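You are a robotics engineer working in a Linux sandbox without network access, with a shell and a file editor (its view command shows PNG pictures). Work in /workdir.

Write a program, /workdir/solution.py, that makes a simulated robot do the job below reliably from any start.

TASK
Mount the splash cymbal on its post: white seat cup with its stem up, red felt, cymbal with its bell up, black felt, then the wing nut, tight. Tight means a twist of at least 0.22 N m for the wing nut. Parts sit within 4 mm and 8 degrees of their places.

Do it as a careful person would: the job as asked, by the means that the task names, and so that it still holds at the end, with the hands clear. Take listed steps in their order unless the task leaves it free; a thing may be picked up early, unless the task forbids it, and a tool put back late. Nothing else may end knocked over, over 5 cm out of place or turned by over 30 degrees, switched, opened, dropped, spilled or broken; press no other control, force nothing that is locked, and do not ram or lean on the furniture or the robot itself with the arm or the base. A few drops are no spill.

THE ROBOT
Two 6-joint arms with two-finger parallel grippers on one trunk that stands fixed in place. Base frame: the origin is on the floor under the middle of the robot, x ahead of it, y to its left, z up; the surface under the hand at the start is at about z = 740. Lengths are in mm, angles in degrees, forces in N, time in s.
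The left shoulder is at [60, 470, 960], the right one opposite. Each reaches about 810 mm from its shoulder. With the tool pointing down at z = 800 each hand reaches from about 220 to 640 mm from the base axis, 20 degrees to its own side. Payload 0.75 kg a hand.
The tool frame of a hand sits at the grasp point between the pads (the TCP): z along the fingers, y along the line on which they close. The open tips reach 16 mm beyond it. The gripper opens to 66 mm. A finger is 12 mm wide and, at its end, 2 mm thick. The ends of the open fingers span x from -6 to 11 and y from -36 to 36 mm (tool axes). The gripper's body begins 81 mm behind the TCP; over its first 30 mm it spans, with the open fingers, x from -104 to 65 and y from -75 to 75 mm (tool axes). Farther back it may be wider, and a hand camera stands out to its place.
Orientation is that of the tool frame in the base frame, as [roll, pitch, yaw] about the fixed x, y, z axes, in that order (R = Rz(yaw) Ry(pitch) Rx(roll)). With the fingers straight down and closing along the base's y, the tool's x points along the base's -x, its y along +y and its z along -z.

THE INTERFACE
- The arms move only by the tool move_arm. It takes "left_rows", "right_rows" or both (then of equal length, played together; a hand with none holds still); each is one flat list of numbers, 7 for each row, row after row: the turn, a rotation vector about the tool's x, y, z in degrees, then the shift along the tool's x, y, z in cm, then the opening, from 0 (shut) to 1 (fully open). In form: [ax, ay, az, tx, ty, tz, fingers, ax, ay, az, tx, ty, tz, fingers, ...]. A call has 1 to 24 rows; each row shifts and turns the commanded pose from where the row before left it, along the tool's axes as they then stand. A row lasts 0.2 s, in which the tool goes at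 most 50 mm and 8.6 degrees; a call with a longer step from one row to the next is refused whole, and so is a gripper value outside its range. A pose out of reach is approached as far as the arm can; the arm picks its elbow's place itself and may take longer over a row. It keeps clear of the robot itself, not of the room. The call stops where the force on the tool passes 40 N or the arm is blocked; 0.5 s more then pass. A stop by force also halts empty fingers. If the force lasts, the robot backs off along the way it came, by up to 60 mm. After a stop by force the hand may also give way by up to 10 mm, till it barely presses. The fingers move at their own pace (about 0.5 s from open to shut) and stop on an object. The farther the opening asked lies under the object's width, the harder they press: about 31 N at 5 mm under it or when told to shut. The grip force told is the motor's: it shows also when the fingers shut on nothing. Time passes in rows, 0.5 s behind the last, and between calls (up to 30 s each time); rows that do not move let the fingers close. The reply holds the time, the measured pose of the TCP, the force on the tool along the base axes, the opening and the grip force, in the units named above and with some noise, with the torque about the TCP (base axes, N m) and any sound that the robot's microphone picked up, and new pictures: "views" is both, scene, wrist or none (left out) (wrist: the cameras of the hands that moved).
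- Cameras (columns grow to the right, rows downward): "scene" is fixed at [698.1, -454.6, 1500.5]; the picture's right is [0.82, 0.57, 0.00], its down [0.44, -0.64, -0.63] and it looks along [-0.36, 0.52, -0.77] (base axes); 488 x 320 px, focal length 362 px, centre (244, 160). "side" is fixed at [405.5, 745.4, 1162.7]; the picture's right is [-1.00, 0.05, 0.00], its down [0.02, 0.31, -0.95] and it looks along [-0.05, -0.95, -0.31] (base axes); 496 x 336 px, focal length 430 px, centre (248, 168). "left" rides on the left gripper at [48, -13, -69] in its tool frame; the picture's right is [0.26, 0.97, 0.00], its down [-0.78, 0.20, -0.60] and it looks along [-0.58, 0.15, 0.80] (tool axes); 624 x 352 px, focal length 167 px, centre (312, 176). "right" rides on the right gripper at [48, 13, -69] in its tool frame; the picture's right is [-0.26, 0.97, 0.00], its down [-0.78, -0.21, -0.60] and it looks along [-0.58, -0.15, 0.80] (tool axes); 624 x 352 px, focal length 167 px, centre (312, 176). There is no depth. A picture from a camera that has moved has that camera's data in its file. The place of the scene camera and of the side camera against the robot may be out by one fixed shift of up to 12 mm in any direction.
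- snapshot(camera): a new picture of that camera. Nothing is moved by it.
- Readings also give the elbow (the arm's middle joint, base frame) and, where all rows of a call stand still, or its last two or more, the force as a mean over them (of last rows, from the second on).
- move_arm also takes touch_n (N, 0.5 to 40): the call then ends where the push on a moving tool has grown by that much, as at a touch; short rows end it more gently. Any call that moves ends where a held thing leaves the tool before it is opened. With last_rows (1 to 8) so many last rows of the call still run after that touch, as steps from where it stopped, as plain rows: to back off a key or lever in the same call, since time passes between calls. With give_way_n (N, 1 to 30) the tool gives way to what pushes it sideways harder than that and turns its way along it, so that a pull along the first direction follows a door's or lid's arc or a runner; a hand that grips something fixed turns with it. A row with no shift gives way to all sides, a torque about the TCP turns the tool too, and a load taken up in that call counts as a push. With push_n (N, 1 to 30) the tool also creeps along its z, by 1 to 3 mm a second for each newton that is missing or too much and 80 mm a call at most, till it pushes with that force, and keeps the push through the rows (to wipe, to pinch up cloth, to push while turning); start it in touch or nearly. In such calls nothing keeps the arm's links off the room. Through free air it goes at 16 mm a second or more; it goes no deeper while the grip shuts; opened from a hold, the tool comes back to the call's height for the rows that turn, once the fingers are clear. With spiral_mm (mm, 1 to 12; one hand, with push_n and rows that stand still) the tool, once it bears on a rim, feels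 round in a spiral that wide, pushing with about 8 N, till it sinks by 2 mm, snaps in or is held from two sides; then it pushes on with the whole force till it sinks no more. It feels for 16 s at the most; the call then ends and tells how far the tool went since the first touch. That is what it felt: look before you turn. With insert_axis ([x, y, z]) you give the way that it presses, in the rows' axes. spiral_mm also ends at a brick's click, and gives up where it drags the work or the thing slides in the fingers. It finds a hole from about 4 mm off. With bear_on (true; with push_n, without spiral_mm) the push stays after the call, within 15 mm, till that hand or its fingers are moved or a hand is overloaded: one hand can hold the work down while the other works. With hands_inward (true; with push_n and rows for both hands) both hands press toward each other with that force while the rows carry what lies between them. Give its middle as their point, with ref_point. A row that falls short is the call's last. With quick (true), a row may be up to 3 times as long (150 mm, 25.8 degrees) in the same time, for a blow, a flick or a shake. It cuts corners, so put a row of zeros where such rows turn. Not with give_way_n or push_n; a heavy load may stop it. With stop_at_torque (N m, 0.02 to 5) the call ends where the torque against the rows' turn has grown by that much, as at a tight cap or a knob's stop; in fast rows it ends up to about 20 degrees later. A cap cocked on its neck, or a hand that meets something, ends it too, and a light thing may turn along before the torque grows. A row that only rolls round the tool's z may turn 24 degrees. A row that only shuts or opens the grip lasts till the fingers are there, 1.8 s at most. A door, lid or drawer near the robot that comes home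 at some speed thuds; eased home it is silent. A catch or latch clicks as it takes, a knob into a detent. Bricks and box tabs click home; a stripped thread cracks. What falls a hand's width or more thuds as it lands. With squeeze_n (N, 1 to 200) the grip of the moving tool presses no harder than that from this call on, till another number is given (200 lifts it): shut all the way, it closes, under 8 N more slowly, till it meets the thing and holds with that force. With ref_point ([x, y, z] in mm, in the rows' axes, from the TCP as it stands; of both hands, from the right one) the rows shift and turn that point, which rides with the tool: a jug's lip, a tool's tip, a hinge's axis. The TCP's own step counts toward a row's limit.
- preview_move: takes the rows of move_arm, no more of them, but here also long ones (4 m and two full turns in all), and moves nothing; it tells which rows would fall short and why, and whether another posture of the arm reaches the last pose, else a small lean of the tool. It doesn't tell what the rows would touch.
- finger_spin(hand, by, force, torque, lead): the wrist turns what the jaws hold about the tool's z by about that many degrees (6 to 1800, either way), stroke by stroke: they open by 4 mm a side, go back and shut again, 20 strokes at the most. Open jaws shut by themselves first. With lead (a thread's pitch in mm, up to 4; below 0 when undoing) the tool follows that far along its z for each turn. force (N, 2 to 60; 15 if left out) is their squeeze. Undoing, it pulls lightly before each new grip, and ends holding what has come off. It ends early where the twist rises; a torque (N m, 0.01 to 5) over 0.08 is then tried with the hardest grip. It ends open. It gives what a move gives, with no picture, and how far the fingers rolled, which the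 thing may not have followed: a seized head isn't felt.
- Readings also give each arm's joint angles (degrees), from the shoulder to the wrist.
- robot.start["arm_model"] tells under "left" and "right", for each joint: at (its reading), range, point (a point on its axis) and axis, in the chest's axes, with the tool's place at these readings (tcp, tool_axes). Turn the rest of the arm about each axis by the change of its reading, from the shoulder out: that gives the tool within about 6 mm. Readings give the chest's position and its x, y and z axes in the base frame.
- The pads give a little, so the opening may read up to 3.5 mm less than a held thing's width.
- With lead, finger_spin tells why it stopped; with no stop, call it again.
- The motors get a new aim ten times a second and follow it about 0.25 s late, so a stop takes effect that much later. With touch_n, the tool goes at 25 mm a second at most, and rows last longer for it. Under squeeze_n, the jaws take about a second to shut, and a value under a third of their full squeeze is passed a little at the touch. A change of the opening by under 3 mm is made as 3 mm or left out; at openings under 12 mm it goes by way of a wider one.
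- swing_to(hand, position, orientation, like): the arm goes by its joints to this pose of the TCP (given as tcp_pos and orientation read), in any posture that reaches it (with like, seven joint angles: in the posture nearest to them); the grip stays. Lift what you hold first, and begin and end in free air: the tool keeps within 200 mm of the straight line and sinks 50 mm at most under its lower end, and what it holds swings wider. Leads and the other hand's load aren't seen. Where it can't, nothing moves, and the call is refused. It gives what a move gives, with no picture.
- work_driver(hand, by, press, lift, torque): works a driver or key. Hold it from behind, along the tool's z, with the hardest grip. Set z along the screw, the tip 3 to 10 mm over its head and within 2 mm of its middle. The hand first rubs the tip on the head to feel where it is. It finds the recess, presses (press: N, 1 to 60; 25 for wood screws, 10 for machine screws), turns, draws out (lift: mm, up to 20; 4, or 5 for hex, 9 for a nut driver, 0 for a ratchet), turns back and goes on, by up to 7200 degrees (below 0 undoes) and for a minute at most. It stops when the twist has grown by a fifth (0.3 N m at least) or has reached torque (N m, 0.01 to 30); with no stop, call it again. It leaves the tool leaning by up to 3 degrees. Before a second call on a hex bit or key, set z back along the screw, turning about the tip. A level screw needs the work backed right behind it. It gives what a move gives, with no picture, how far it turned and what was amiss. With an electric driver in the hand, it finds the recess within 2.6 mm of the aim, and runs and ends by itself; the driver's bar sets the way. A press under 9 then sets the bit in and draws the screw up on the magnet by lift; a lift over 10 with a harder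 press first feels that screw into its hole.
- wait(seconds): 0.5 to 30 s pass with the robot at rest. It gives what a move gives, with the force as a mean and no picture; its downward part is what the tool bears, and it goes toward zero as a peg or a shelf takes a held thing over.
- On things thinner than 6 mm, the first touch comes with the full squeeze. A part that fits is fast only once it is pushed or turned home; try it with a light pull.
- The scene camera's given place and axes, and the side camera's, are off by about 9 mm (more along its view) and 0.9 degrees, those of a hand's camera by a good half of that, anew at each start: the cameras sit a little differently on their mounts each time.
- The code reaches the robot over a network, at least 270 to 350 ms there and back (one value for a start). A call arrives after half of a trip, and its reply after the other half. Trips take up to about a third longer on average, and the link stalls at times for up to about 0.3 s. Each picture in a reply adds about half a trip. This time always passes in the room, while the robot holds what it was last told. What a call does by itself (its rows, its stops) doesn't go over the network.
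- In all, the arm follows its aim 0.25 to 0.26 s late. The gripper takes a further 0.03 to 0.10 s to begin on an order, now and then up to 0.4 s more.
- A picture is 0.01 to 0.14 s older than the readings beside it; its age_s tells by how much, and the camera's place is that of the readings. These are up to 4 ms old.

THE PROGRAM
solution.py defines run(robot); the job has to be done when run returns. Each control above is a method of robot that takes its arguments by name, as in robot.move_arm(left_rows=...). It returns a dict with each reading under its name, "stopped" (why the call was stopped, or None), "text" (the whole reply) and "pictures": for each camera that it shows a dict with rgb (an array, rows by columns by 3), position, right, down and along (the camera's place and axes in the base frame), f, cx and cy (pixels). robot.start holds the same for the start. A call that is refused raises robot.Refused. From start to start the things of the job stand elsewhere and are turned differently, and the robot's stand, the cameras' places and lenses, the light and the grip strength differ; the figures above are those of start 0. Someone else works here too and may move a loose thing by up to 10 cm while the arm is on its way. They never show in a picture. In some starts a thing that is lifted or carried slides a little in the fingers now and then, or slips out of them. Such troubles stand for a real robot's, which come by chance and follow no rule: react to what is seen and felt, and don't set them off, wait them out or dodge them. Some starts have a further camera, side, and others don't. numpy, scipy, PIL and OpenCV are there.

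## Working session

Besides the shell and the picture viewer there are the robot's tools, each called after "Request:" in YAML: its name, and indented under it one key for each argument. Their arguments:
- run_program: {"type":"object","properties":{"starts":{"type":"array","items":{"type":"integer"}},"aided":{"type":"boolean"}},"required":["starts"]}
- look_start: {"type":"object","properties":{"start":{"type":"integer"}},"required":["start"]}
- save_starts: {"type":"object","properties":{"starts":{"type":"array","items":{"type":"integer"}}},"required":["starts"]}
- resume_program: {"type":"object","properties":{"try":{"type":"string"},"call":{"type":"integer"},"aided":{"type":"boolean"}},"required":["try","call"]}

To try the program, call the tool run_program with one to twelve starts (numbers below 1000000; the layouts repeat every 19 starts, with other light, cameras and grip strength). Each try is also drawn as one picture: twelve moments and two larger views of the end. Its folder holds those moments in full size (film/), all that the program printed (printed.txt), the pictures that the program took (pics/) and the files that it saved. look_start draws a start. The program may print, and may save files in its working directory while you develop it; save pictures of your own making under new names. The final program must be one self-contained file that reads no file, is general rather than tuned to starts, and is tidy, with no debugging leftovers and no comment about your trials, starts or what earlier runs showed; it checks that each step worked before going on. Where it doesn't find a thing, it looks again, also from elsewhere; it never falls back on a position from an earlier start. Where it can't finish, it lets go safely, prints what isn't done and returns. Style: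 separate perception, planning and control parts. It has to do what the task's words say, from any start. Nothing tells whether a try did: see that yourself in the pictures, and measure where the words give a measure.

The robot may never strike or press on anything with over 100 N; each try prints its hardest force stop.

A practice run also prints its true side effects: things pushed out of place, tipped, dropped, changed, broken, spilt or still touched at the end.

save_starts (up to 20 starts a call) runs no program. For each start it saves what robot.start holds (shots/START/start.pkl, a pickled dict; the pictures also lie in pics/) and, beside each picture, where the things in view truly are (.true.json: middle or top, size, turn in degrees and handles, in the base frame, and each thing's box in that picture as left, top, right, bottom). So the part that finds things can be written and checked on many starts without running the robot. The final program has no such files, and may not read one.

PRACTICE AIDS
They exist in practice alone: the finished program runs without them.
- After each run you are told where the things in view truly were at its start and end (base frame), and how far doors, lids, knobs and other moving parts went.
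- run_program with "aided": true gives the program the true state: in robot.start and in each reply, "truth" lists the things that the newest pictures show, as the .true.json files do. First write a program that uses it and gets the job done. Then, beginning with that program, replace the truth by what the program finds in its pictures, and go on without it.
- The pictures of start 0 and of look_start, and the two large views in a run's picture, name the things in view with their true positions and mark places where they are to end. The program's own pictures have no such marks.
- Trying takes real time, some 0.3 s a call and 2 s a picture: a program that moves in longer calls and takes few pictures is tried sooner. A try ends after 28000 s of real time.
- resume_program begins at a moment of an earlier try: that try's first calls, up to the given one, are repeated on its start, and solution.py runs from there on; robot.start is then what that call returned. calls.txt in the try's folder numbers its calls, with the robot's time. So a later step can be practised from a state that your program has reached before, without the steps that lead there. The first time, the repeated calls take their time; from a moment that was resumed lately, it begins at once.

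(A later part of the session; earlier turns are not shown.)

View /workdir/v/a.png

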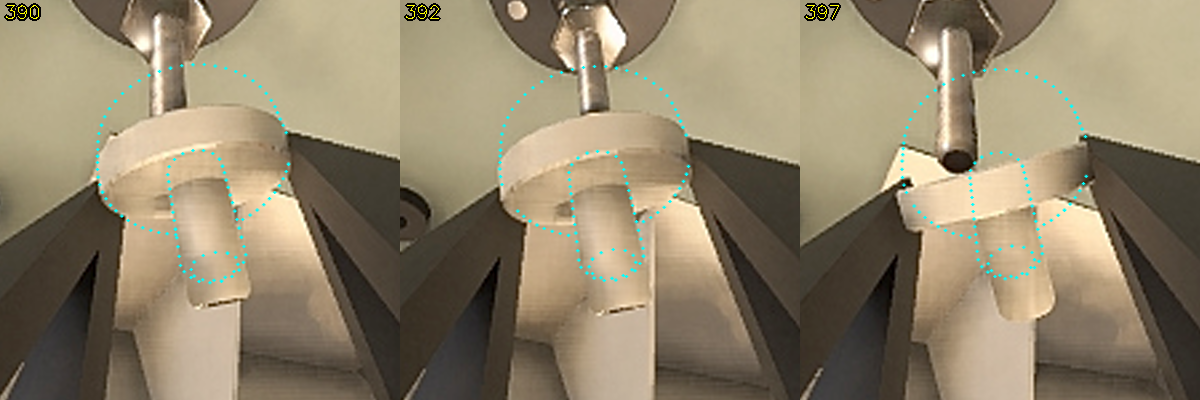

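```bash
cd /workdir && ls && wc -l src/*.py && cat src/e_job.py
```

```text
d.sh
dev
dev.txt
mk.sh
pics
postpos.py
posts.json
rs.sh
runs
s.sh
shots
solution.py
src
src_old
start0
survey.py
v
   214 src/a_geometry.py
   128 src/b1_shapes.py
   340 src/b2_pictures.py
   256 src/b3_world.py
   424 src/c_planning.py
   150 src/d_control.py
   574 src/e_job.py
  2086 total


@dataclass
class Load:
    """A part in a hand. held is its pose in the tool frame; way_back puts it back and leaves it."""
    name: str
    arm: Arm
    grasp: Grasp
    held: np.ndarray
    way_back: list

    @property
    def pose(self):
        return self.arm.pose @ self.held

    @property
    def gripped(self):
        return self.arm.opening > 0.55 * self.grasp.width


class Cell:
    """Both arms with what is known of the room: travelling, looking and searching."""

    PARKING = (320, 450, 1090)
    # For the left hand, and mirrored for the right: its place, its tilt, and the way its camera faces.
    SURVEY = [(360, 300, 1050, 5, 25), (400, 130, 1050, 15, -5), (400, 90, 1042, 8, 95),
              (470, 140, 1045, 10, -20), (400, 90, 1042, 8, -100), (335, -20, 1042, 17, -25)]
    SEARCH = np.array(list(product((260, 410, 560), range(-450, 451, 150))))

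    def __init__(self, robot):
        chest = np.round(robot.start["chest position"], -1)
        self.world = World({side: Kinematics(robot.start["arm_model"][side], chest) for side in SIDES})
        self.arms = {side: Arm(robot, side, self.world) for side in SIDES}
        self.height_map = HeightMap()
        self.load = None
        self.missed_at = {}
        self.parked = {}
        for side, mirror in zip(SIDES, (1, -1)):
            T = pose(hand_axes(0), np.multiply(self.PARKING, [1, mirror, 1]))
            self.parked[side] = min(self.world.kinematics[side].postures(T), key=lambda q: abs(q[3]))

    def other(self, arm):
        return self.arms[SIDES[arm.side == "left"]]

    def room(self, *without):
        """The room with the idle arm parked."""
        return Room(self.world, self.height_map, self.world.things(without), self.parked)

    def room_now(self, arm):
        """The room for an arm, with the other arm and its load where they are."""
        carried = [(SHAPES[self.load.name], self.load.pose)] if self.load and self.load.arm is not arm else []
        return Room(self.world, self.height_map, self.world.things() + carried,
                    {side: self.arms[side].q for side in SIDES})

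    # ---- travelling

    def _swing(self, arm, goal):
        loaded = bool(self.load) and self.load.arm is arm
        for q in self.room_now(arm).route(arm.side, arm.q, goal, arm.opening, loaded):
            arm.swing(q)

    def park(self, arm):
        if abs(arm.q - self.parked[arm.side]).max() > 6:
            self._swing(arm, self.parked[arm.side])

    def travel(self, arm, path):
        """Bring a hand to the start of a path. The other arm makes way, unless it holds a part."""
        if not self.load or self.load.arm is arm:
            self.park(self.other(arm))
        self._swing(arm, self.room().posture(arm.side, path))

    def rise(self, arm, height=165):
        """Lift the finger tips to this height over the table."""
        lift = TABLE + height - apply(arm.pose, TIP)[2]
        if lift > 5:
            arm.line(self.room().raised(arm.side, arm.pose, lift), 14)

    # ---- looking

    def look(self, arm, hidden_by=()):
        """A view, learnt from, and for each landmark in it whether it is there."""
        view = arm.photograph()
        for shape, T in hidden_by:
            view.cover(apply(T, shape.corners), 6)
        return view, self.world.observe(view)

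    def look_at(self, target, distance, sides=SIDES, used=None):
        """A view of the target from a pose other than the used ones, to which it is added."""
        used = [] if used is None else used
        mounts = {side: arm.mount for side, arm in self.arms.items()}
        side, T = self.room().viewpoint(sides, mounts, target, distance, (25, 35, 45, 55), used)
        used.append(T)
        self.travel(self.arms[side], [T])
        self.arms[side].grip(FULL_OPENING)
        return self.look(self.arms[side])[0]

    def survey(self):
        """Look over the whole table: find the round things, the free room, and the errors of the arms."""
        world, views = self.world, []
        for side, mirror in zip(SIDES, (1, -1)):
            for x, y, z, tilt, facing in self.SURVEY:
                point = np.array([x, y * mirror, z])
                heading = heading_of(point - world.kinematics[side].shoulder)
                self.travel(self.arms[side], [pose(hand_axes(heading, tilt, heading - facing * mirror), point)])
                views.append(self.arms[side].photograph())
        anywhere = np.array(list(product(range(250, 700, 6), range(-440, 440, 6))), float)
        for name in (POST, CYMBAL, RED, BLACK, CUP):
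            world.find(name, views, anywhere)
        sightings = [world.observe(view) for view in views]
        for name in list(world.attitudes):
            if sum(2 * there[name] - 1 for there in sightings if name in there) <= 0:
                world.forget(name)
        self.height_map.carve([world.aim(view) for view in views], world.things())
        return views

    def look_round(self, target):
        """Learn more of the free room round a place from several sides."""
        used = []
        self.height_map.carve([self.look_at(target, 250, used=used) for _ in range(4)], self.world.things())

    def inspect(self, name, sides=SIDES):
        """Look at a thing from near and note how it lies; False if it is not there."""
        world = self.world
        view = self.look_at(world.middle(name), 130 + 1.8 * SHAPES[name].radius, sides)
        match = world.match(name, view, [shift(world.middle(name) * [1, 1, 0]) @ T for T in attitudes(name, True)], 16)
        world.forget(name)
        if match and discount(view, name, match, world.things()).score > RECOGNISED[name]:
            world.put(name, match.pose, 3)
            self.height_map.carve([], world.things())
        return name in world.attitudes

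    def locate(self, name, views=(), near=None):
        """Find a thing: at and round the place near, in the views, or anywhere on the table."""
        world, used, lost = self.world, [], near is not None
        if lost:
            world.put(name, shift([*near[:2], TABLE + ON_REST * (name == CYMBAL)]), 20)
            if self.inspect(name):
                return
        outward = sorted(self.SEARCH, key=lambda place: norm(place - (near[:2] if lost else (450, 0))))
        for target in [None] * bool(views) + [near] * 3 * lost + outward * 2:
            if target is not None:
                views = [self.look_at(np.r_[target[:2], TABLE], 230 + 1.5 * SHAPES[name].radius, used=used)]
            places = self.height_map.table_places(lost)
            for _ in range(3):
                if not world.find(name, views, places, lost):
                    break
                places = places[norm(places - world.middle(name)[:2]) > 25]
                if self.inspect(name):
                    return
        raise Deadlock(f"the {name} was not found")

    def confirm(self, name, arm):
        """Look at a thing that the hand is about to take; a setback if it has gone.

        Where it was missed once and then found at the same place, it merely shows badly from here.
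        """
        world = self.world
        view, there = self.look(arm)
        if world.is_landmark(name) and there.get(name, True):
            return
        middle = world.middle(name)
        poses = [turn_about(middle, Z * angle) @ world.place(name) for angle in range(-12, 13, 4)]
        match = world.match(name, view, poses, 7)
        if match and match.score > 0.65 * RECOGNISED[name]:
            if not world.is_landmark(name):
                world.put(name, match.pose, 3)
        elif (match or name in there) and norm(middle - self.missed_at.get(name, 0)) > 8:
            self.missed_at[name] = middle
            raise Setback("it is no longer where it was")


# ======================================================================================
# The job
# ======================================================================================

class Job(Cell):
    """The steps of the job. Each takes a part's name and tells whether it is done."""

    ATTEMPTS = 10
    SQUEEZE = {CUP: 15, RED: 4, BLACK: 4, NUT: 14}
    # The twists (N m) at which a stroke pauses, and which the nut has to stand at rest; the felt's drag is in them.
    STIFF, TIGHT = 0.5, 0.7

    def __init__(self, robot):
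        super().__init__(robot)
        self.robot = robot
        self.reserved = []
        self.last_at = {}
        self.tight = False

    def run(self):
        self.find_all(self.survey())
        self.clear_way()
        for name in PARTS:
            self.persist(name, {CYMBAL: self.mount_cymbal, NUT: self.fasten}.get(name, self.mount))

    def finish(self):
        """Let go and park both arms."""
        for _ in range(3):
            with suppress(Setback, self.robot.Refused):
                self.let_go()
                for arm in self.arms.values():
                    self.park(arm)
                return

    def unfinished(self):
        return [f"{name} not mounted" for name in PARTS if name not in self.world.on_post] + \
            ["wing nut not tight"] * (not self.tight)

    def find_all(self, views):
        for name in (POST, *PARTS):
            if name not in self.world.attitudes:
                self.locate(name, views)
        self.world.tie(REST, CYMBAL, shift(Z * TABLE), 1.0)

    def persist(self, name, step):
        """Repeat a step until it is done, finding its part anew after setbacks."""
        for _ in range(self.ATTEMPTS):
            try:
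                if name not in self.world.attitudes:
                    self.let_go()
                    self.find_again(name)
                self.last_at[name] = self.world.middle(name)
                if step(name):
                    return
            except Setback as setback:
                print(f"{name}: {setback}; trying again")
                self.world.forget(name)
        raise Deadlock(f"the {name} could not be handled")

    def find_again(self, name):
        near, seat, used = self.last_at.get(name), self.seat(name)[:3, 3], []
        over_post = near is not None and norm((near - seat)[:2]) < 30 and near[2] > seat[2] - 15
        for _ in range(2):
            if over_post and name not in self.world.attitudes:
                self.sits(name, self.look_at(seat, 110 + 1.8 * SHAPES[name].radius, used=used))
        if name not in self.world.attitudes:
            self.locate(name, near=near)

    def let_go(self):
        """Put back whatever is held, and lift the hands clear."""
        load = self.load
        if load:
            load.arm.grip(0)
            if load.gripped:
                self.carry_down(load.arm, load.way_back[0], 150)
            self.last_at[load.name] = apply(load.pose, SHAPES[load.name].middle)
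            self.release(load.way_back[1:] if load.gripped else [])
        for arm in self.arms.values():
            self.rise(arm)
            arm.grip(FULL_OPENING)

    def release(self, way_out=()):
        """Open the hand that holds the load, and draw it back through the poses."""
        load, self.load = self.load, None
        load.arm.grip(load.grasp.opening)
        for T in way_out:
            load.arm.line(T, 6)

    def carry_down(self, arm, goal, height):
        """Carry the load over at about this height, and bring the hand down to a goal on the table."""
        path = [self.room().raised(arm.side, goal, lift) for lift in (height, 20, 0)]
        self.rise(arm, height + 15)
        self.travel(arm, path)
        arm.line(path[1])
        arm.line(goal, 3, free=False)

    # ---- the post

    def seat(self, name, height=None):
        return shift([*self.world.place(POST)[:2, 3], TABLE + (SEATS[name] if height is None else height)])

    def stack_under(self, name):
        return [(SHAPES[POST], self.world.place(POST))] + \
            [(SHAPES[under], self.seat(under)) for under in PARTS[:PARTS.index(name)]]

    def sits(self, name, view):
        """Whether the view shows the part at its seat or, the nut, on its thread; notes one stuck higher up."""
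        world, seat = self.world, self.seat(name)
        if name == CYMBAL:
            T, share = fit_cymbal(view, seat, world.things([name]))
            if share > 0.4 and norm(apply(T, HOLE) - apply(seat, HOLE)) < 6:
                world.stack(name, T if angle_between(T[:3, 2], Z) > 2.5 else seat)
        else:
            score, T = find_on_post(name, view, seat, world.things([name])) or (0, seat)
            if score > RECOGNISED_ON_POST[name]:
                if name == NUT or T[2, 3] < seat[2, 3] + 3.5:
                    world.stack(name, T if name == NUT else seat)
                else:
                    world.tie(name, POST, shift(Z * T[2, 3]), 0.8)
        return name in world.on_post

    # ---- the small parts

    def plan(self, name):
        at_post = self.room(POST, *PARTS[:PARTS.index(name) + 1])
        reserved = self.reserved if name in (BLACK, NUT) and CYMBAL not in self.world.on_post else []
        return plan_part(name, self.world.place(name), self.seat(name), self.room(name),
                         at_post.furnished(self.stack_under(name)), at_post, reserved)

    def make_ready(self, name):
        """Bring a part a move nearer to standing where it can be taken for mounting, if there is such a move."""
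        move = self.plan(name)
        if move.mounts or move.cost > HOPELESS:
            return True
        self.put_down(self.take(name, move), move.goal)
        return False

    def mount(self, name):
        if name not in self.world.on_post:
            move = self.plan(name)
            (self.put_on if move.mounts else self.put_down)(self.take(name, move), move.goal)
        return name in self.world.on_post

    def take(self, name, move):
        if move.cost > HOPELESS:
            self.look_round(self.world.middle(name))
            raise Setback("no way to take it is seen")
        world, room, grasp = self.world, self.room(), move.grasp
        arm, spin = self.arms[grasp.side], inv(world.place(name)) @ move.start
        hand = lambda height: room.raised(arm.side, world.place(name) @ spin @ grasp.hand, height)
        self.travel(arm, [hand(height) for height in (150, 45, 0)])
        arm.grip(grasp.opening)
        self.confirm(name, arm)
        for height, pace in ((50, 12), (15, 6)):
            arm.line(hand(height), pace)
            self.confirm(name, arm)
        arm.settle(hand(15), 2.5)
        if not arm.line(hand(0), 4, free=False) or gap(hand(0), arm.pose)[5] > 5:
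            raise Setback("the fingers did not get down")
        home, held = arm.pose, inv(arm.pose) @ world.place(name) @ spin
        held[1, 3] = inv(grasp.hand)[1, 3]
        for more in (0, 2, 5, 9):  # fingers that drag on the table need more
            if arm.opening > grasp.width + grasp.play + 5:
                arm.grip(0, squeeze_n=self.SQUEEZE[name] + more)
        if not -7 < arm.opening - grasp.width < grasp.play + 7:
            arm.grip(grasp.opening)
            raise Setback("the grip missed")
        world.forget(name)
        self.load = Load(name, arm, grasp, held, [shift(2 * Z) @ home])
        arm.line(room.raised(arm.side, home, 40), 10)
        arm.grip(0, squeeze_n=self.SQUEEZE[name])
        self.see_load()
        return self.load

    def see_load(self):
        """Measure how the part sits in the fingers; a setback if it is gone."""
        load = self.load
        shape = shape_in_hand(load.name, load.arm.opening)
        view = self.look(load.arm, [(shape, load.pose)])[0]
        T, share = fit_in_hand(view, shape, load.pose, self.world.things())
        if not load.gripped:
            raise Setback("it slipped out of the fingers")
        if share > 0.4:
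            load.held = inv(load.arm.pose) @ T

    def put_down(self, load, goal):
        self.carry_down(load.arm, shift(0.5 * Z) @ goal @ inv(load.held), 90)
        if not load.gripped:
            raise Setback("it slipped out of the fingers")
        self.release()
        self.last_at[load.name] = apply(goal, SHAPES[load.name].middle)
        self.rise(load.arm)
        self.locate(load.name, near=self.last_at[load.name])

    def put_on(self, load, goal):
        """Thread the part onto the rod, lower it to its seat, let go and see that it sits there."""
        name, arm, planned = load.name, load.arm, (goal @ load.grasp.hand)[:3, :3]

        def over(height, aside=(0, 0, 0)):
            R = level_hand(self.room(), arm.side, planned, load.held, self.seat(name))
            return hand_at(self.seat(name, height)[:3, 3] + aside, R, load.held[:3, 3])

        height = lambda: load.pose[2, 3] - TABLE
        self.rise(arm)
        self.travel(arm, [over(152), over(SEATS[name])])
        entered = 107 if name in FELTS else 113
        for aside in [(0, 0, 0), (0, 0, 0), *ring(2.5, 0, 4)]:
            arm.line(over(135), 6)
            self.see_load()
            if angle_between((over(135) @ load.held)[:3, 2], Z) > 12:
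                raise Setback("it has tipped in the fingers")
            arm.line(over(126, aside), 3)
            arm.settle(over(126, aside))
            arm.line(over(entered, aside), 2.5, free=False)
            if name == NUT or name == CUP and height() > entered + 2.5:
                arm.seek(5, 4)
            felt_height = height()
            self.see_load()
            if max(felt_height, height()) < entered + 2.5 and norm(gap(load.pose, self.seat(name))[3:5]) < 8:
                break
        else:
            raise Setback("it would not go onto the rod")
        for stop in () if name == NUT else (98, SEATS[name] + 1):
            arm.line(over(stop), 3, free=False)
            if name == CUP and height() > stop + 2.5:
                arm.seek(5, 4)
        self.last_at[name] = goal[:3, 3]
        self.release()
        self.rise(arm, 150)
        if not self.sits(name, self.look(arm)[0]):
            self.world.forget(name)

    # ---- the cymbal

    def plan_cymbal(self, *ignored):
        rest = [(SHAPES[REST], self.world.place(REST))]
        return plan_cymbal(self.world.place(CYMBAL), self.seat(CYMBAL)[:3, 3],
                           self.room(POST, REST, *PARTS[:3], *ignored), self.stack_under(CYMBAL), rest)

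    def clear_way(self):
        """Stand the last two parts up, out of the way of the hand that will take the cymbal.

        One that is hidden or out of reach may lie under the cymbal; it is left till its turn.
        """
        grip, freer = self.plan_cymbal(NUT), self.plan_cymbal(NUT, BLACK)
        grip = freer if freer.cost + EXTRA_MOVE < grip.cost else grip
        self.reserved = grip.corridors(self.world.place(CYMBAL), self.seat(CYMBAL)[:3, 3])
        for name in (NUT, BLACK):
            with suppress(Deadlock):
                self.persist(name, self.make_ready)

    def mount_cymbal(self, name):
        world = self.world
        if name in world.on_post:
            return True
        for other in (BLACK, NUT):
            with suppress(Deadlock):
                if other in world.attitudes:
                    self.locate(other, near=self.last_at[other])
        grip = self.plan_cymbal()
        if grip.cost > self.plan_cymbal(NUT, BLACK).cost + 2 * EXTRA_MOVE:
            self.clear_way()
            grip = self.plan_cymbal()
        if grip.cost > HOPELESS:
            raise Setback("it lies where no hand can take it")
        if self.inspect(name, [grip.side]):
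            world.tie(REST, CYMBAL, shift(Z * TABLE), 1.0)
            self.hang(self.pinch(grip), grip)
        return name in world.on_post

    def pinch(self, grip):
        """Take the cymbal off its rest and carry it over the post."""
        world, arm, post = self.world, self.arms[grip.side], self.seat(CYMBAL)[:3, 3]
        approach = lambda: grip.approach(world.place(CYMBAL))
        self.travel(arm, grip.whole_way(world.place(CYMBAL), post))
        arm.grip(grip.OPENING)
        for stage, pace in ((1, 12), (2, 5)):
            self.confirm(CYMBAL, arm)
            arm.line(approach()[stage], pace)
        self.look(arm)
        arm.settle(approach()[2], 2.5)
        arm.line(approach()[3], 5, free=False)
        place = world.place(CYMBAL)
        world.forget(CYMBAL)
        self.load = Load(CYMBAL, arm, Grasp(grip.side, inv(grip.held()), grip.RELEASE, 1.0), grip.held(), grip.way_back(place))
        arm.grip(0, squeeze_n=8)
        arm.line(self.load.way_back[0], 3, free=False)
        arm.grip(0, squeeze_n=200)
        carry = grip.carry(place, post)
        for T, pace in ((carry[0], 6), (carry[-1], 14)):
            if not self.load.gripped:
                raise Setback("it slipped out of the fingers")
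            arm.line(T, pace)
        return self.load

    def see_cymbal(self, watcher):
        """Measure how the cymbal hangs in the other hand's fingers; a setback if it is gone."""
        load = self.load
        for arm in (load.arm, watcher):
            view = self.look(arm, [(SHAPES[CYMBAL], load.pose)])[0]
        T, share = fit_cymbal(view, load.pose, [(finger_shape(load.arm.opening), load.arm.pose)] + self.world.things())
        if share < 0.4:
            raise Setback("it is not seen in the fingers")
        load.held = inv(load.arm.pose) @ T

    def post_watcher(self, grip):
        """Bring the other hand's camera to where it sees the cymbal go onto the post, clear of the holder's way."""
        arm, watcher, seat = self.load.arm, self.other(self.load.arm), self.seat(CYMBAL)[:3, 3]
        room = self.room_now(watcher)
        room.postures[arm.side] = [arm.q] + [self.world.reading_for(arm.side, T, arm.q) for T in grip.release(seat)[::2]]
        self.travel(watcher, [room.viewpoint(
            [watcher.side], {watcher.side: watcher.mount}, seat + 13 * Z, 260, (42, 50, 58, 66, 74))[1]])
        return watcher

    def hang(self, load, grip):
        """Lower the cymbal onto the post under the eye of the other hand's camera."""
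        arm, watcher, R = load.arm, self.post_watcher(grip), load.arm.pose[:3, :3]
        over = lambda height, aside=0: hand_at(self.seat(CYMBAL, height)[:3, 3] + aside, R, apply(load.held, HOLE))
        sight = unit((self.seat(CYMBAL) - watcher.pose)[:3, 3] * [1, 1, 0])
        self.see_cymbal(watcher)
        for depth in (0, 0, 3.5, -3.5, 7, -7):  # the camera tells depth least well
            arm.line(over(134), 6)
            self.see_cymbal(watcher)
            arm.line(over(125, depth * sight), 3)
            arm.settle(over(125, depth * sight))
            arm.line(over(108, depth * sight), 3, free=False)
            self.see_cymbal(watcher)
            if apply(load.pose, HOLE)[2] < TABLE + 113:
                break
        else:
            raise Setback("it would not go onto the rod")
        arm.line(over(100, depth * sight), 3, free=False)
        self.see_cymbal(watcher)
        arm.line(over(94, depth * sight), 3, free=False)
        self.last_at[CYMBAL] = self.seat(CYMBAL)[:3, 3]
        self.release(grip.release(self.seat(CYMBAL)[:3, 3])[2:])
        self.sits(CYMBAL, self.look(watcher, [(SHAPES[CYMBAL], self.seat(CYMBAL))])[0])
        self.park(watcher)

    # ---- the nut

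    def fasten(self, name):
        """Mount the nut and turn it stroke by stroke; where a stroke fails, the other arm takes over."""
        if not self.mount(name):
            return False
        nut = self.world.place(NUT)
        forks, arm = plan_forks(nut, self.room(NUT, POST, CUP, RED, BLACK)), None
        for _ in range(40):
            fork = forks[0]
            if arm is not self.arms[fork.side]:
                self.let_go()
                arm = self.arms[fork.side]
                self.travel(arm, fork.sweep(nut))
                nut = self.see_nut(arm)
            locked = self.stroke(arm, fork, nut)
            nut = self.see_nut(arm)
            if locked and nut[2, 3] < TABLE + SEATS[NUT] + 3.5:
                self.tight = True
                return True
            lag = wrap(fork.roll(nut) + fork.CONTACT - fork.LAST_ROLL, 180)
            if abs(lag) > 25 or fork.roll(arm.pose) < fork.LAST_ROLL - 60:
                forks.reverse()
        raise Deadlock("the nut does not get tight")

    def see_nut(self, arm):
        view = self.look(arm)[0]
        self.world.forget(NUT)
        if not self.sits(NUT, view):
            raise Setback("it is not seen on the rod")
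        nut = self.world.place(NUT)
        return shift(Z * max(TABLE + SEATS[NUT] - nut[2, 3], 0)) @ nut

    def stroke(self, arm, fork, nut):
        """Push the wings round clockwise; True if they come to a stop that stands the full twist."""
        first, locked = fork.first_roll(nut), False
        arm.roll(first - fork.roll(arm.pose))
        arm.line(fork.hand(nut, first), 2)
        arm.settle(fork.hand(nut, first), 2.5)
        arm.relax()
        arm.grip(fork.opening)
        centred = arm.pose
        for _ in range(10):
            remaining = fork.LAST_ROLL - fork.roll(arm.pose)
            arm.roll(min(remaining, 48), 2, stop_at_torque=self.STIFF)
            if norm(gap(centred, arm.pose)[3:5]) > 9 or not arm.stopped and remaining < 48:
                break
            stiff = "torque" in (arm.stopped or "")
            if arm.stopped or arm.twist > 0.2:
                arm.line(fork.hand(nut, fork.roll(arm.pose) - 8, 1), 2, free=False, touch_n=18)
            if locked := stiff and arm.twist_up(self.TIGHT, 20):
                break
        arm.roll(-25, 8)
        arm.grip(FULL_OPENING)
        return locked


def run(robot):
    job = Job(robot)
    try:
        job.run()
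    except (Deadlock, Setback, robot.Refused) as problem:
        print(f"Stopped: {problem}. Not done: {', '.join(job.unfinished())}.")
    job.finish()
```

```bash
cd /workdir && cat src/b2_pictures.py src/d_control.py
```

```text
# ======================================================================================
# Perception: pictures, and finding shapes in them
# ======================================================================================

def sample(image, pixels, method=cv2.INTER_LINEAR):
    rows = pixels.reshape(-1, pixels.shape[-2], 2).astype(np.float32)
    values = [cv2.remap(image, part, None, method, borderMode=cv2.BORDER_REPLICATE)
              for part in np.array_split(rows, 1 + len(rows) // 30000)]
    return np.concatenate(values).reshape(pixels.shape[:-1] + image.shape[2:])


def camera_pose(data):
    return pose(Rotation.from_matrix(np.c_[data["right"], data["down"], data["along"]]).as_matrix(), data["position"])


Outline = namedtuple("Outline", "points tangents bounding share")
Match = namedtuple("Match", "score pose")


class Picture:
    """One camera's picture; pose is where the camera is believed to have been."""

    def __init__(self, data):
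        self.rgb = data["rgb"].astype(np.float32)
        self.f = data["f"]
        self.centre = np.array([data["cx"], data["cy"]]) - 0.5
        self.size = np.array(self.rgb.shape[1::-1])
        self.pose = camera_pose(data)
        self.free = np.ones(self.rgb.shape[:2], np.uint8)
        self.smooth = cv2.GaussianBlur(self.rgb, (0, 0), 0.8)
        r, g, b = np.moveaxis(np.log(self.smooth + 10), 2, 0)
        glare = np.clip((self.smooth.min(2) - 190) / 40, 0, 1)
        vivid = cv2.dilate(np.maximum(r - b - 0.75, 0), np.ones((3, 3)))
        self.cues = {"red": r - g, "dark": -r, "white": 2.5 * r - g - 7 * vivid, "gold": 2.2 * r - g - 0.6 * b,
                     "chrome": 4 * (r - g) + 0.6 * glare - 12 * vivid}

    @cached_property
    def grain(self):
        """Cosine and sine of twice the angle of the edges' normals, fading where there is no edge."""
        dx, dy = (cv2.Sobel(np.sqrt(self.smooth), -1, *order, scale=1 / 8) for order in ((1, 0), (0, 1)))
        xx, yy, xy = (dx * dx).sum(2), (dy * dy).sum(2), (dx * dy).sum(2)
        return np.dstack([xx - yy, 2 * xy]) / (xx + yy + 0.08)[..., None]

    def project(self, points, camera=None):
        local = apply(inv(self.pose if camera is None else camera), points)
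        return self.centre + self.f * local[..., :2] / np.maximum(local[..., 2:], 1e-3)

    def pixel_size(self, points):
        """How many mm a pixel covers at the points."""
        return np.maximum(apply(inv(self.pose), points)[..., 2], 30) / self.f

    def shows(self, pixels, border=3):
        inside = ((pixels >= border) & (pixels < self.size - 1 - border)).all(-1)
        u, v = np.moveaxis(np.clip(np.round(pixels), 0, self.size - 1).astype(int), -1, 0)
        return inside & (self.free[v, u] > 0)

    def cover(self, points, margin=2):
        """Mark the convex hull of the points as hiding what lies behind it."""
        hull = cv2.convexHull(np.clip(self.project(points), -5000, 5000).round().astype(np.int32))
        cv2.fillConvexPoly(self.free, hull, 0)
        cv2.polylines(self.free, [hull], True, 0, 2 * margin + 1)

    def unhidden(self, points, others):
        """Which points are in view, behind neither the hand nor one of the others (shape, pose)."""
        eye, keep = self.pose[:3, 3], self.shows(self.project(points))
        for shape, T in others:
            near = keep & (norm(np.cross(unit(points - eye), T[:3, 3] - eye)) < norm(shape.corners).max())
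            if near.any():
                keep[near] = ~shape.blocks(apply(inv(T), points[near]), apply(inv(T), eye[None]))
        return keep

    def outline(self, shape, T, others=()):
        """The edges of a thing at pose T that are in view, and their share of all that face the camera."""
        points, tangents, bounding = shape.outline(apply(inv(T), self.pose[:3, 3]), T[2, :3])
        points, tangents = apply(T, points), tangents @ T[:3, :3].T
        keep = self.unhidden(points, others)
        return Outline(points[keep], tangents[keep], bounding[keep], keep.mean() if len(keep) else 0.0)

    def normals(self, points, tangents):
        """The pixels of points on an edge, and the edge's outward normals there."""
        pixels = self.project(points)
        along = unit(self.project(points + 0.05 * tangents) - pixels)
        return pixels, np.c_[-along[:, 1], along[:, 0]]

    def trace(self, pixels, normals, reach):
        """The strongest edge near each pixel along its normal: where it is, and whether there is one."""
        steps = np.arange(-reach - 1, reach + 1.01, 0.25)
        line = pixels[:, None] + steps[:, None] * normals[:, None]
        across = np.c_[-normals[:, 1], normals[:, 0]][:, None]
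        colours = sum(sample(self.rgb, line + k * across, cv2.INTER_CUBIC) for k in (-0.7, 0, 0.7)) / 3
        slope, steps = norm(colours[:, 6:] - colours[:, :-6]), steps[4:-4]
        before, middle, after = slope[:, :-2], slope[:, 1:-1], slope[:, 2:]
        peaks = (middle >= before) & (middle > after)
        best = np.arange(len(pixels)), np.argmax(peaks * middle * np.exp(-0.5 * (steps / reach) ** 2), 1)
        bend = np.minimum(before[best] - 2 * middle[best] + after[best], -1e-6)
        offset = steps[best[1]] + np.clip(0.125 * (before[best] - after[best]) / bend, -0.2, 0.2)
        return pixels + offset[:, None] * normals, peaks.any(1) & (middle[best] > 14)

    def contrast(self, cue, pixels, normals, width=2.0):
        """By how much the cue is stronger inside an outline than outside, from -1 to 1."""
        image = self.cues[cue]
        step = sample(image, pixels - width * normals) - sample(image, pixels + width * normals)
        return np.clip(step / 0.4, -1, 1)

    def likeness(self, cue, outline, shifts):
        """How well the outline, moved by each of the shifts, agrees with the edges and colours; 1 at best."""
        points, tangents, bounding, _ = outline
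        normals = self.normals(points, tangents)[1]
        pixels = self.project(points + shifts[:, None])
        shown = self.shows(pixels)
        doubled = np.c_[normals[:, 0] ** 2 - normals[:, 1] ** 2, 2 * normals[:, 0] * normals[:, 1]]
        edges = ((sample(self.grain, pixels) * doubled).sum(2) * shown).mean(1)
        if cue is None or not bounding.any():
            return edges
        colours = self.contrast(cue, pixels[:, bounding], normals[bounding]) * shown[:, bounding]
        return (edges + colours.mean(1)) / 2


def best_of(matches):
    return max(filter(None, matches), key=lambda match: match.score, default=None)


def best_match(picture, shape, poses, shifts, others=()):
    """The best match among all poses and shifts; None if too little is in view."""
    matches = []
    for T in poses:
        outline = picture.outline(shape, T, others)
        if len(outline.points) >= 24 and outline.share > 0.3:
            scores = picture.likeness(shape.cue, outline, shifts) * np.sqrt(outline.share)
            matches.append(Match(scores.max(), shift(shifts[np.argmax(scores)]) @ T))
    return best_of(matches)


def robust_step(residual, jacobian, scale, sigma, information, error):
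    """One Gauss-Newton step against outliers; error is the estimate's distance from its prior."""
    weight = 1 / (1 + (residual / scale) ** 2) / sigma ** 2
    hessian = information + jacobian.T @ (jacobian * weight[:, None])
    return -np.linalg.solve(hessian, jacobian.T @ (weight * residual) + information @ error), hessian


def fit_pose(picture, outline, start, prior, spread, axes=np.eye(3), reaches=(3, 2, 1.5, 1.5)):
    """Refine a rigid thing's pose so that its edges lie on the picture's.

    outline(T) gives edge points and tangents; spread is the prior's, in turns about and shifts along
    the given axes. Returns the pose and the share of the outline that has an edge on it.
    """
    frame = np.kron(np.eye(2), axes)
    information = frame @ np.diag(np.power(spread, -2.0)) @ frame.T
    T, share = start, 0.0
    for reach in reaches:
        points, tangents = outline(T)[:2]
        if len(points) < 8:
            return T, 0.0
        pixels, normals = picture.normals(points, tangents)
        found, good = picture.trace(pixels, normals, reach)
        local = apply(inv(T), points)
        miss = lambda P: ((picture.project(apply(P, local)) - found) * normals).sum(1) * good
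        for _ in range(3):
            residual = miss(T)
            jacobian = np.transpose([miss(nudge(T, 0.01 * step)) - residual for step in np.eye(6)]) / 0.01
            T = nudge(T, robust_step(residual, jacobian, reach / 4, 0.5, information, gap(prior, T))[0])
        share = np.mean(good & (abs(miss(T)) < 0.6))
    return T, share


def refine(picture, shape, T, spread, others, axes=np.eye(3)):
    T = fit_pose(picture, lambda P: picture.outline(shape, P, others), T, T, spread, axes)[0]
    return best_match(picture, shape, [T], np.zeros((1, 3)), others)


def likely_spots(picture, name, places, others, count):
    """Those of the places (x, y) at which a blob of the thing's size and colour stands out most."""
    shape = SHAPES[name]
    middles = np.c_[places, np.full(len(places), TABLE + shape.middle[2] * 0.7 + ON_REST * (name == CYMBAL))]
    inner = np.vstack([ring(shape.radius * k, 0, 8) for k in (0.45, 0.75)])
    pixels = picture.project(middles[:, None] + np.vstack([inner, ring(shape.radius * 1.15 + 9, 0, 12)]))
    values = sample(picture.cues[shape.cue], pixels)
    around = np.sort(values[:, len(inner):], axis=1)[:, 8:9]
    scores = np.tanh((values[:, :len(inner)] - around) / 0.4).mean(1) * (picture.shows(pixels).mean(1) > 0.7)
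    scores *= 1 - norm(sample(picture.grain, pixels[:, len(inner):])).mean(1)
    likely = (scores > 0.08) & (picture.pixel_size(middles) < 2.2 + shape.radius / 60)
    for other, T in others:
        may_lie_on_it = other is SHAPES[POST] and name in (CUP, RED)
        taken = (28 if may_lie_on_it else other.radius + 14) * (T[2, 3] < TABLE + 20)
        likely &= norm(places - apply(T, other.middle)[:2]) > taken
    likely[likely] = picture.unhidden(middles[likely], others)
    spots = []
    while len(spots) < count and likely.any():
        spots.append(places[np.argmax(scores * likely)])
        likely &= norm(places - spots[-1]) > shape.radius + 10
    return spots


def rest_match(picture, name, poses, reach, others):
    """The likeness and pose of a thing that rests within reach of one of the poses; None if out of view."""
    step = picture.pixel_size(poses[0][:3, 3])
    shape = NUT_FROM_NEAR if name == NUT and upright(poses[0]) and step < 0.8 else SHAPES[name]
    match = best_match(picture, shape, poses, grid(reach, max(step, reach / 9), (X, Y)), others)
    spin = 8 if name == NUT or not upright(poses[0]) else 0.01
    return match and refine(picture, shape, match.pose, [0.01, 0.01, spin, 5, 5, 0.01], others)


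def search(picture, name, places, others, fallen):
    """The likeness and pose of what looks most like the thing at the places (x, y); None if nothing does."""
    matches = [rest_match(picture, name, [shift([*spot, 0]) @ T for T in attitudes(name, fallen)], 12, others)
               for spot in likely_spots(picture, name, places, others, 3)]
    whole = [match for match in matches if match and picture.outline(SHAPES[name], match.pose, others).share > 0.85]
    return best_of(discount(picture, name, match, others) for match in whole)


def bare_table(picture, things):
    """The mask of the smooth, evenly tinted area that surrounds the things (shape, pose)."""
    seeds = np.vstack([ring(shape.radius + k, TABLE, 12) + np.r_[T[:2, 3], 0] for shape, T in things for k in (15, 40)])
    u, v = picture.project(seeds[picture.unhidden(seeds, things)]).round().astype(int).T
    if len(u) < 10:
        return np.zeros_like(picture.free)
    logs = np.log(cv2.GaussianBlur(picture.rgb, (0, 0), 1.3) + 10)
    hue = logs[..., ::2] - logs[..., 1:2]
    slope = np.hypot(*(cv2.Sobel(logs[..., 1], -1, *order, scale=1 / 8) for order in ((1, 0), (0, 1))))
    plain = (norm(hue - np.median(hue[v, u], axis=0)) < 0.09) & (slope < 0.03) & (picture.free > 0)
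    labels = cv2.connectedComponents(cv2.erode(plain.astype(np.uint8), np.ones((3, 3))), connectivity=4)[1]
    votes = np.bincount(labels[v, u], minlength=labels.max() + 1)
    votes[0] = 0
    return cv2.dilate((votes >= 5)[labels].astype(np.uint8), np.ones((5, 5))) & picture.free


def discount(picture, name, match, others):
    """The nut's likeness is lowered unless bare table surrounds it: any shiny detail resembles it somewhat."""
    if name != NUT:
        return match
    things, foot = [(SHAPES[NUT], match.pose), *others], np.r_[apply(match.pose, SHAPES[NUT].middle)[:2], TABLE]
    around = foot + ring(SHAPES[NUT].radius + 12)
    for other, T in others:
        around = around[(norm(around - T[:3, 3]) > other.radius + 8) & (norm(foot - T[:3, 3]) > other.radius)]
    around = around[picture.unhidden(around, things)]
    bare = sample(bare_table(picture, things), picture.project(around), cv2.INTER_NEAREST).mean() if len(around) else 0
    return Match(match.score * min(bare / 0.9, 1) ** 2, match.pose)


# ======================================================================================
# Perception: the fingers
# ======================================================================================

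# Corners of one finger in the tool frame, with y measured from its pad.
FINGER_EDGES = [((8.0, 0.1, 16.1), (-1.65, 0.0, 16.0), np.linspace(0.2, 0.8, 6)),
                ((-1.65, 0.0, 16.0), (-18.1, 4.55, -30.0), np.linspace(0.08, 1, 20)),
                ((13.0, 12.35, -8.0), (8.0, 1.95, 16.1), np.linspace(0, 0.92, 20))]
FINGER_HULLS = [[(8, 0, 16), (8, 2, 16), (-1.7, 0, 16), (-1.7, 2, 16), (-28, 7, -58), (20, 7, -45),
                 (16, 19, -23), (-25, 40, -50)],
                [(21, 6, -30), (21, 41, -42), (19, 30, -30), (27, 6, -50), (27, 42, -50), (-28, 7, -60), (-28, 42, -60),
                 (24, 6, -70), (24, 42, -70)]]


def both_fingers(points, opening):
    points = np.add(points, Y * opening / 2)
    return points, points * [1, -1, 1]


def finger_outline(opening):
    points = np.vstack([np.add(a, np.outer(t, np.subtract(b, a))) for a, b, t in FINGER_EDGES])
    tangents = np.vstack([np.tile(unit(np.subtract(b, a)), (len(t), 1)) for a, b, t in FINGER_EDGES])
    return np.vstack(both_fingers(points, opening)), np.vstack([tangents, tangents * [-1, 1, -1]])


def find_fingers(picture, tool, opening):
    """The pose of the fingers that the picture shows near the pose read, and how well it fits."""
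    points, tangents = finger_outline(opening)
    outline = lambda T: (apply(T, points), tangents @ T[:3, :3].T)
    normals = picture.normals(*outline(tool))[1]
    shifts = grid(15, 1.5, (X, Y, Z))
    pixels = picture.project(outline(tool)[0] + shifts[:, None])
    best = shifts[np.argmax(picture.contrast("dark", pixels, normals).mean(1))]
    return fit_pose(picture, outline, shift(best) @ tool, tool, [0.4] * 3 + [5] * 3, reaches=(4, 3, 2, 1.5))


def finger_shape(opening):
    return Shape(None, [finger for hull in FINGER_HULLS for finger in both_fingers(hull, opening)])


class View(Picture):
    """A picture from a hand's camera, with that arm's readings and its fingers masked."""

    def __init__(self, data, side, read, q, opening, mount):
        super().__init__(data)
        self.side, self.read, self.q, self.opening, self.mount = side, read, q, opening, mount
        self.fingers = finger_shape(opening + 1)
        for finger in self.fingers.pieces:
            self.cover(apply(self.tool, finger))

    @property
    def tool(self):
        return self.pose @ inv(self.mount)

    def close_up(self):
        """The picture without masks, and the fingers as a thing that hides only what is behind them."""
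        bare = copy(self)
        bare.free = np.ones_like(self.free)
        return bare, [(self.fingers, self.tool)]


# ======================================================================================
# Perception: parts in the hand and on the post
# ======================================================================================

def shape_in_hand(name, opening):
    if name in FELTS:
        return felt_shape(SHAPES[name].cue, np.clip(opening + 1, 28, FELT_WIDTH))
    return NUT_FROM_NEAR if name == NUT else SHAPES[name]


def fit_in_hand(view, shape, expected, others):
    """The pose of a part that may have slid or tipped between the pads, and how well it fits."""
    bare, fingers = view.close_up()
    axes, others = view.tool[:3, :3], fingers + others
    match = best_match(bare, shape, [expected], grid(8, 0.7, axes.T[::2]), others)
    fits = [fit_pose(bare, lambda T: bare.outline(shape, T, others), start, expected, [2, 8, 2, 3, 0.7, 3], axes, (5, 3, 2, 1.5))
            for start in (expected, match.pose if match else expected)]
    return max(fits, key=lambda fit: fit[1])


def fit_cymbal(view, expected, others):
    """The pose of the cymbal near the expected one, and how well it fits."""
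    bare, fingers = view.close_up()
    shape, others = SHAPES[CYMBAL], fingers + others
    match = best_match(bare, shape, [expected], grid(14, 2, (X, Y, Z)), others)
    return fit_pose(bare, lambda T: bare.outline(shape, T, others), match.pose if match else expected, expected,
                    [8, 8, 0.1, 10, 10, 10], reaches=(8, 5, 3, 2, 1.5))


def find_on_post(name, view, seat, others):
    """The likeness and pose of a small part somewhere on the rod, at or over its seat."""
    bare, fingers = view.close_up()
    shape, others = NUT_FROM_NEAR if name == NUT else SHAPES[name], fingers + others
    rises = np.arange(-2, TABLE + ROD_TOP - seat[2, 3], 0.7)
    shifts = (np.outer(rises, Z)[:, None] + grid(1.4, 0.7, (X, Y))).reshape(-1, 3)
    poses = [seat @ turn(Z * angle) for angle in (range(0, 180, 5) if name == NUT else [0])]
    match = best_match(bare, shape, poses, shifts, others)
    return match and refine(bare, shape, match.pose, [2, 2, 4, 0.7, 0.7, 4], others)


# ======================================================================================
# Control
# ======================================================================================

class Setback(Exception):
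    """A step went wrong in a way that is worth another attempt."""


class Deadlock(Exception):
    """The job cannot be finished."""


class Arm:
    """Moves one arm. Goals are true poses of the fingers; the joints' sag and friction are allowed for."""

    def __init__(self, robot, side, world):
        self.robot, self.side, self.world = robot, side, world
        self.kinematics = world.kinematics[side]
        self._note(robot.start)
        picture = Picture(robot.start["pictures"][side])
        self.camera_as_read = inv(self.read) @ picture.pose
        self.mount = inv(find_fingers(picture, self.read, self.opening)[0]) @ picture.pose
        self.trim, self.lead, self.target = np.zeros(6), np.zeros(6), self.q
        self.aim = self.q - self._sag(self.q)
        self.fingers = 1.0

    def _note(self, reply):
        value = lambda key: np.array(reply[f"{self.side}_{key}"], float)
        self.read = pose(Rotation.from_euler("xyz", value("orientation"), degrees=True).as_matrix(), value("tcp_pos"))
        self.q = self.kinematics.inverse(self.read, value("joint angles")[Kinematics.JOINTS])
        self.opening = float(value("opening"))
        self.twist = -value("ft_torque") @ self.read[:3, 2]
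        self.stopped = reply.get("stopped")

    @property
    def pose(self):
        return self.world.true_pose(self.side, self.read, self.q)

    def _send(self, rows, **options):
        """Play rows of turn and shift; False if the robot stopped them and now holds the hand where it is."""
        for first in range(0, len(rows), 24):
            flat = [float(x) for row in rows[first:first + 24] for x in (*row, self.fingers)]
            self._note(self.robot.move_arm(**{f"{self.side}_rows": flat}, views="none", **options))
            if self.stopped:
                self.aim = self.q - self._sag(self.q)
                return False
        return True

    def _play(self, aims, **options):
        """Command these joint angles one after another."""
        rows, last = [], self.kinematics.forward(self.aim)
        for aim in aims:
            T = self.kinematics.forward(aim)
            turn, move = rotvec(last[:3, :3].T @ T[:3, :3]), apply(inv(last), T[:3, 3])
            count = int(max(norm(move) / 48, norm(turn) / 8.4)) + 1
            rows += [np.r_[turn / count, rot(-turn * i / count) @ move / count / 10] for i in range(count)]
            last = T
        self.aim = aims[-1]
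        return self._send(rows, **options)

    def _track(self, path, **options):
        """Bring the joints through these angles, with their aims ahead of them by their friction."""
        lead, aims = np.clip((self.aim + self._sag(self.q) - self.q) / self._friction(self.q), -1, 1), []
        for before, q in zip([self.q, *path], path):
            lead = np.clip(lead + (q - before) / 0.06, -1, 1)
            aims.append(np.clip(q - self._sag(q) + lead * self._friction(q), *self.kinematics.range.T))
        self.lead, self.target = lead, path[-1]
        return self._play(aims, **options)

    def _command(self, aim):
        aim = np.clip(aim, *self.kinematics.range.T)
        T = self.kinematics.forward(aim)
        self._note(self.robot.swing_to(
            hand=self.side, position=T[:3, 3].tolist(), like=np.insert(aim, 2, 0).tolist(),
            orientation=Rotation.from_matrix(T[:3, :3]).as_euler("xyz", degrees=True).tolist()))
        self.aim = self.q - self._sag(self.q) if self.stopped else aim

    def _sag(self, q):
        shoulder, elbow = self.kinematics.gravity(q)[:2]
        return self.trim + [0, 0.15 + 0.17 * shoulder, 0.1 * elbow, 0, 0, 0]

    def _friction(self, q):
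        """By how much friction makes the joints trail their aims."""
        return np.array([0.17, 0.6 + 0.075 * abs(self.kinematics.gravity(q)[0]), 0.45, 0.2, 0.25, 0.22])

    def relax(self):
        """Stay here and press on nothing."""
        with suppress(self.robot.Refused):
            self._command(self.q - self._sag(self.q))

    def swing(self, q, halvings=4):
        """Go through free air to the joint angles q, straight in the joints; a refused swing is halved."""
        travel, self.trim = q - self.q, np.zeros(6)
        try:
            self._command(q - self._sag(q) + self._friction(q) * np.tanh(travel / 0.1))
        except self.robot.Refused:
            if halvings and abs(travel).max() > 8:
                self.swing(q - travel / 2, halvings - 1)
                self.swing(q, halvings - 1)
            elif self._track(np.linspace(self.q, q, 5)[1:]) and abs(q - self.q).max() > 4:
                self.relax()
                raise Setback("the arm finds no way") from None
        if self.stopped:
            raise Setback(self.stopped)

    def line(self, goal, pace=12.0, free=True, **options):
        """Go straight to the goal, by about pace mm a row; False if stopped, which in free air is a setback."""
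        step, path = gap(self.pose, goal), [self.q]
        count = int(max(norm(step[3:]), 3 * norm(step[:3])) / pace) + 1
        for T in between(self.pose, goal, np.arange(1, count + 1) / count):
            path.append(self.world.reading_for(self.side, T, path[-1]))
        if not self._track(path[1:], **options) and free:
            raise Setback(self.stopped)
        return not self.stopped

    def settle(self, goal, tolerance=(1.6, 1.6, 4)):
        """After a line through free air, come to the goal anew, allowing for what the joints were off."""
        for _ in range(2):
            if not self.stopped and norm(gap(self.pose, goal)[3:] / tolerance) > 1:
                self.trim = np.clip(self.trim + self.q - self.target, -0.7, 0.7)
                q = self.world.reading_for(self.side, goal, self.q)
                self._track([q - back * self.lead for back in (0.3, 0.3, 0.3, 0.15, 0, 0)])

    def roll(self, angle, pace=20.0, **options):
        """Turn the hand about its fingers, by pace degrees a row; False if stopped."""
        count = int(np.ceil(abs(angle) / pace))
        self.aim = self.aim + self.kinematics.signs * [0, 0, 0, 0, 0, angle]
        return self._send([np.r_[Z * angle / count, 0, 0, 0] for _ in range(count)], **options)

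    def twist_up(self, twist, angle):
        """Roll on in small steps, by the angle at most; True as soon as the hand at rest bears the twist."""
        return any(self.roll(2) and self.twist > twist for _ in range(angle // 2))

    def seek(self, push, width):
        """Press down and feel round for a hole."""
        self._send([np.zeros(6)] * 4, push_n=push, spiral_mm=width, insert_axis=(-self.pose[2, :3]).tolist())
        self.relax()

    def grip(self, opening, **options):
        self.fingers = float(np.clip(opening / FULL_OPENING, 0, 1))
        self._send([np.zeros(6)], **options)

    def photograph(self):
        """A view from the hand; the readings are brought up to date with it."""
        data = self.robot.snapshot(camera=self.side)["pictures"][self.side]
        self.read = camera_pose(data) @ inv(self.camera_as_read)
        self.q = self.kinematics.inverse(self.read, self.q)
        return self.world.aim(View(data, self.side, self.read, self.q, self.opening, self.mount))
```

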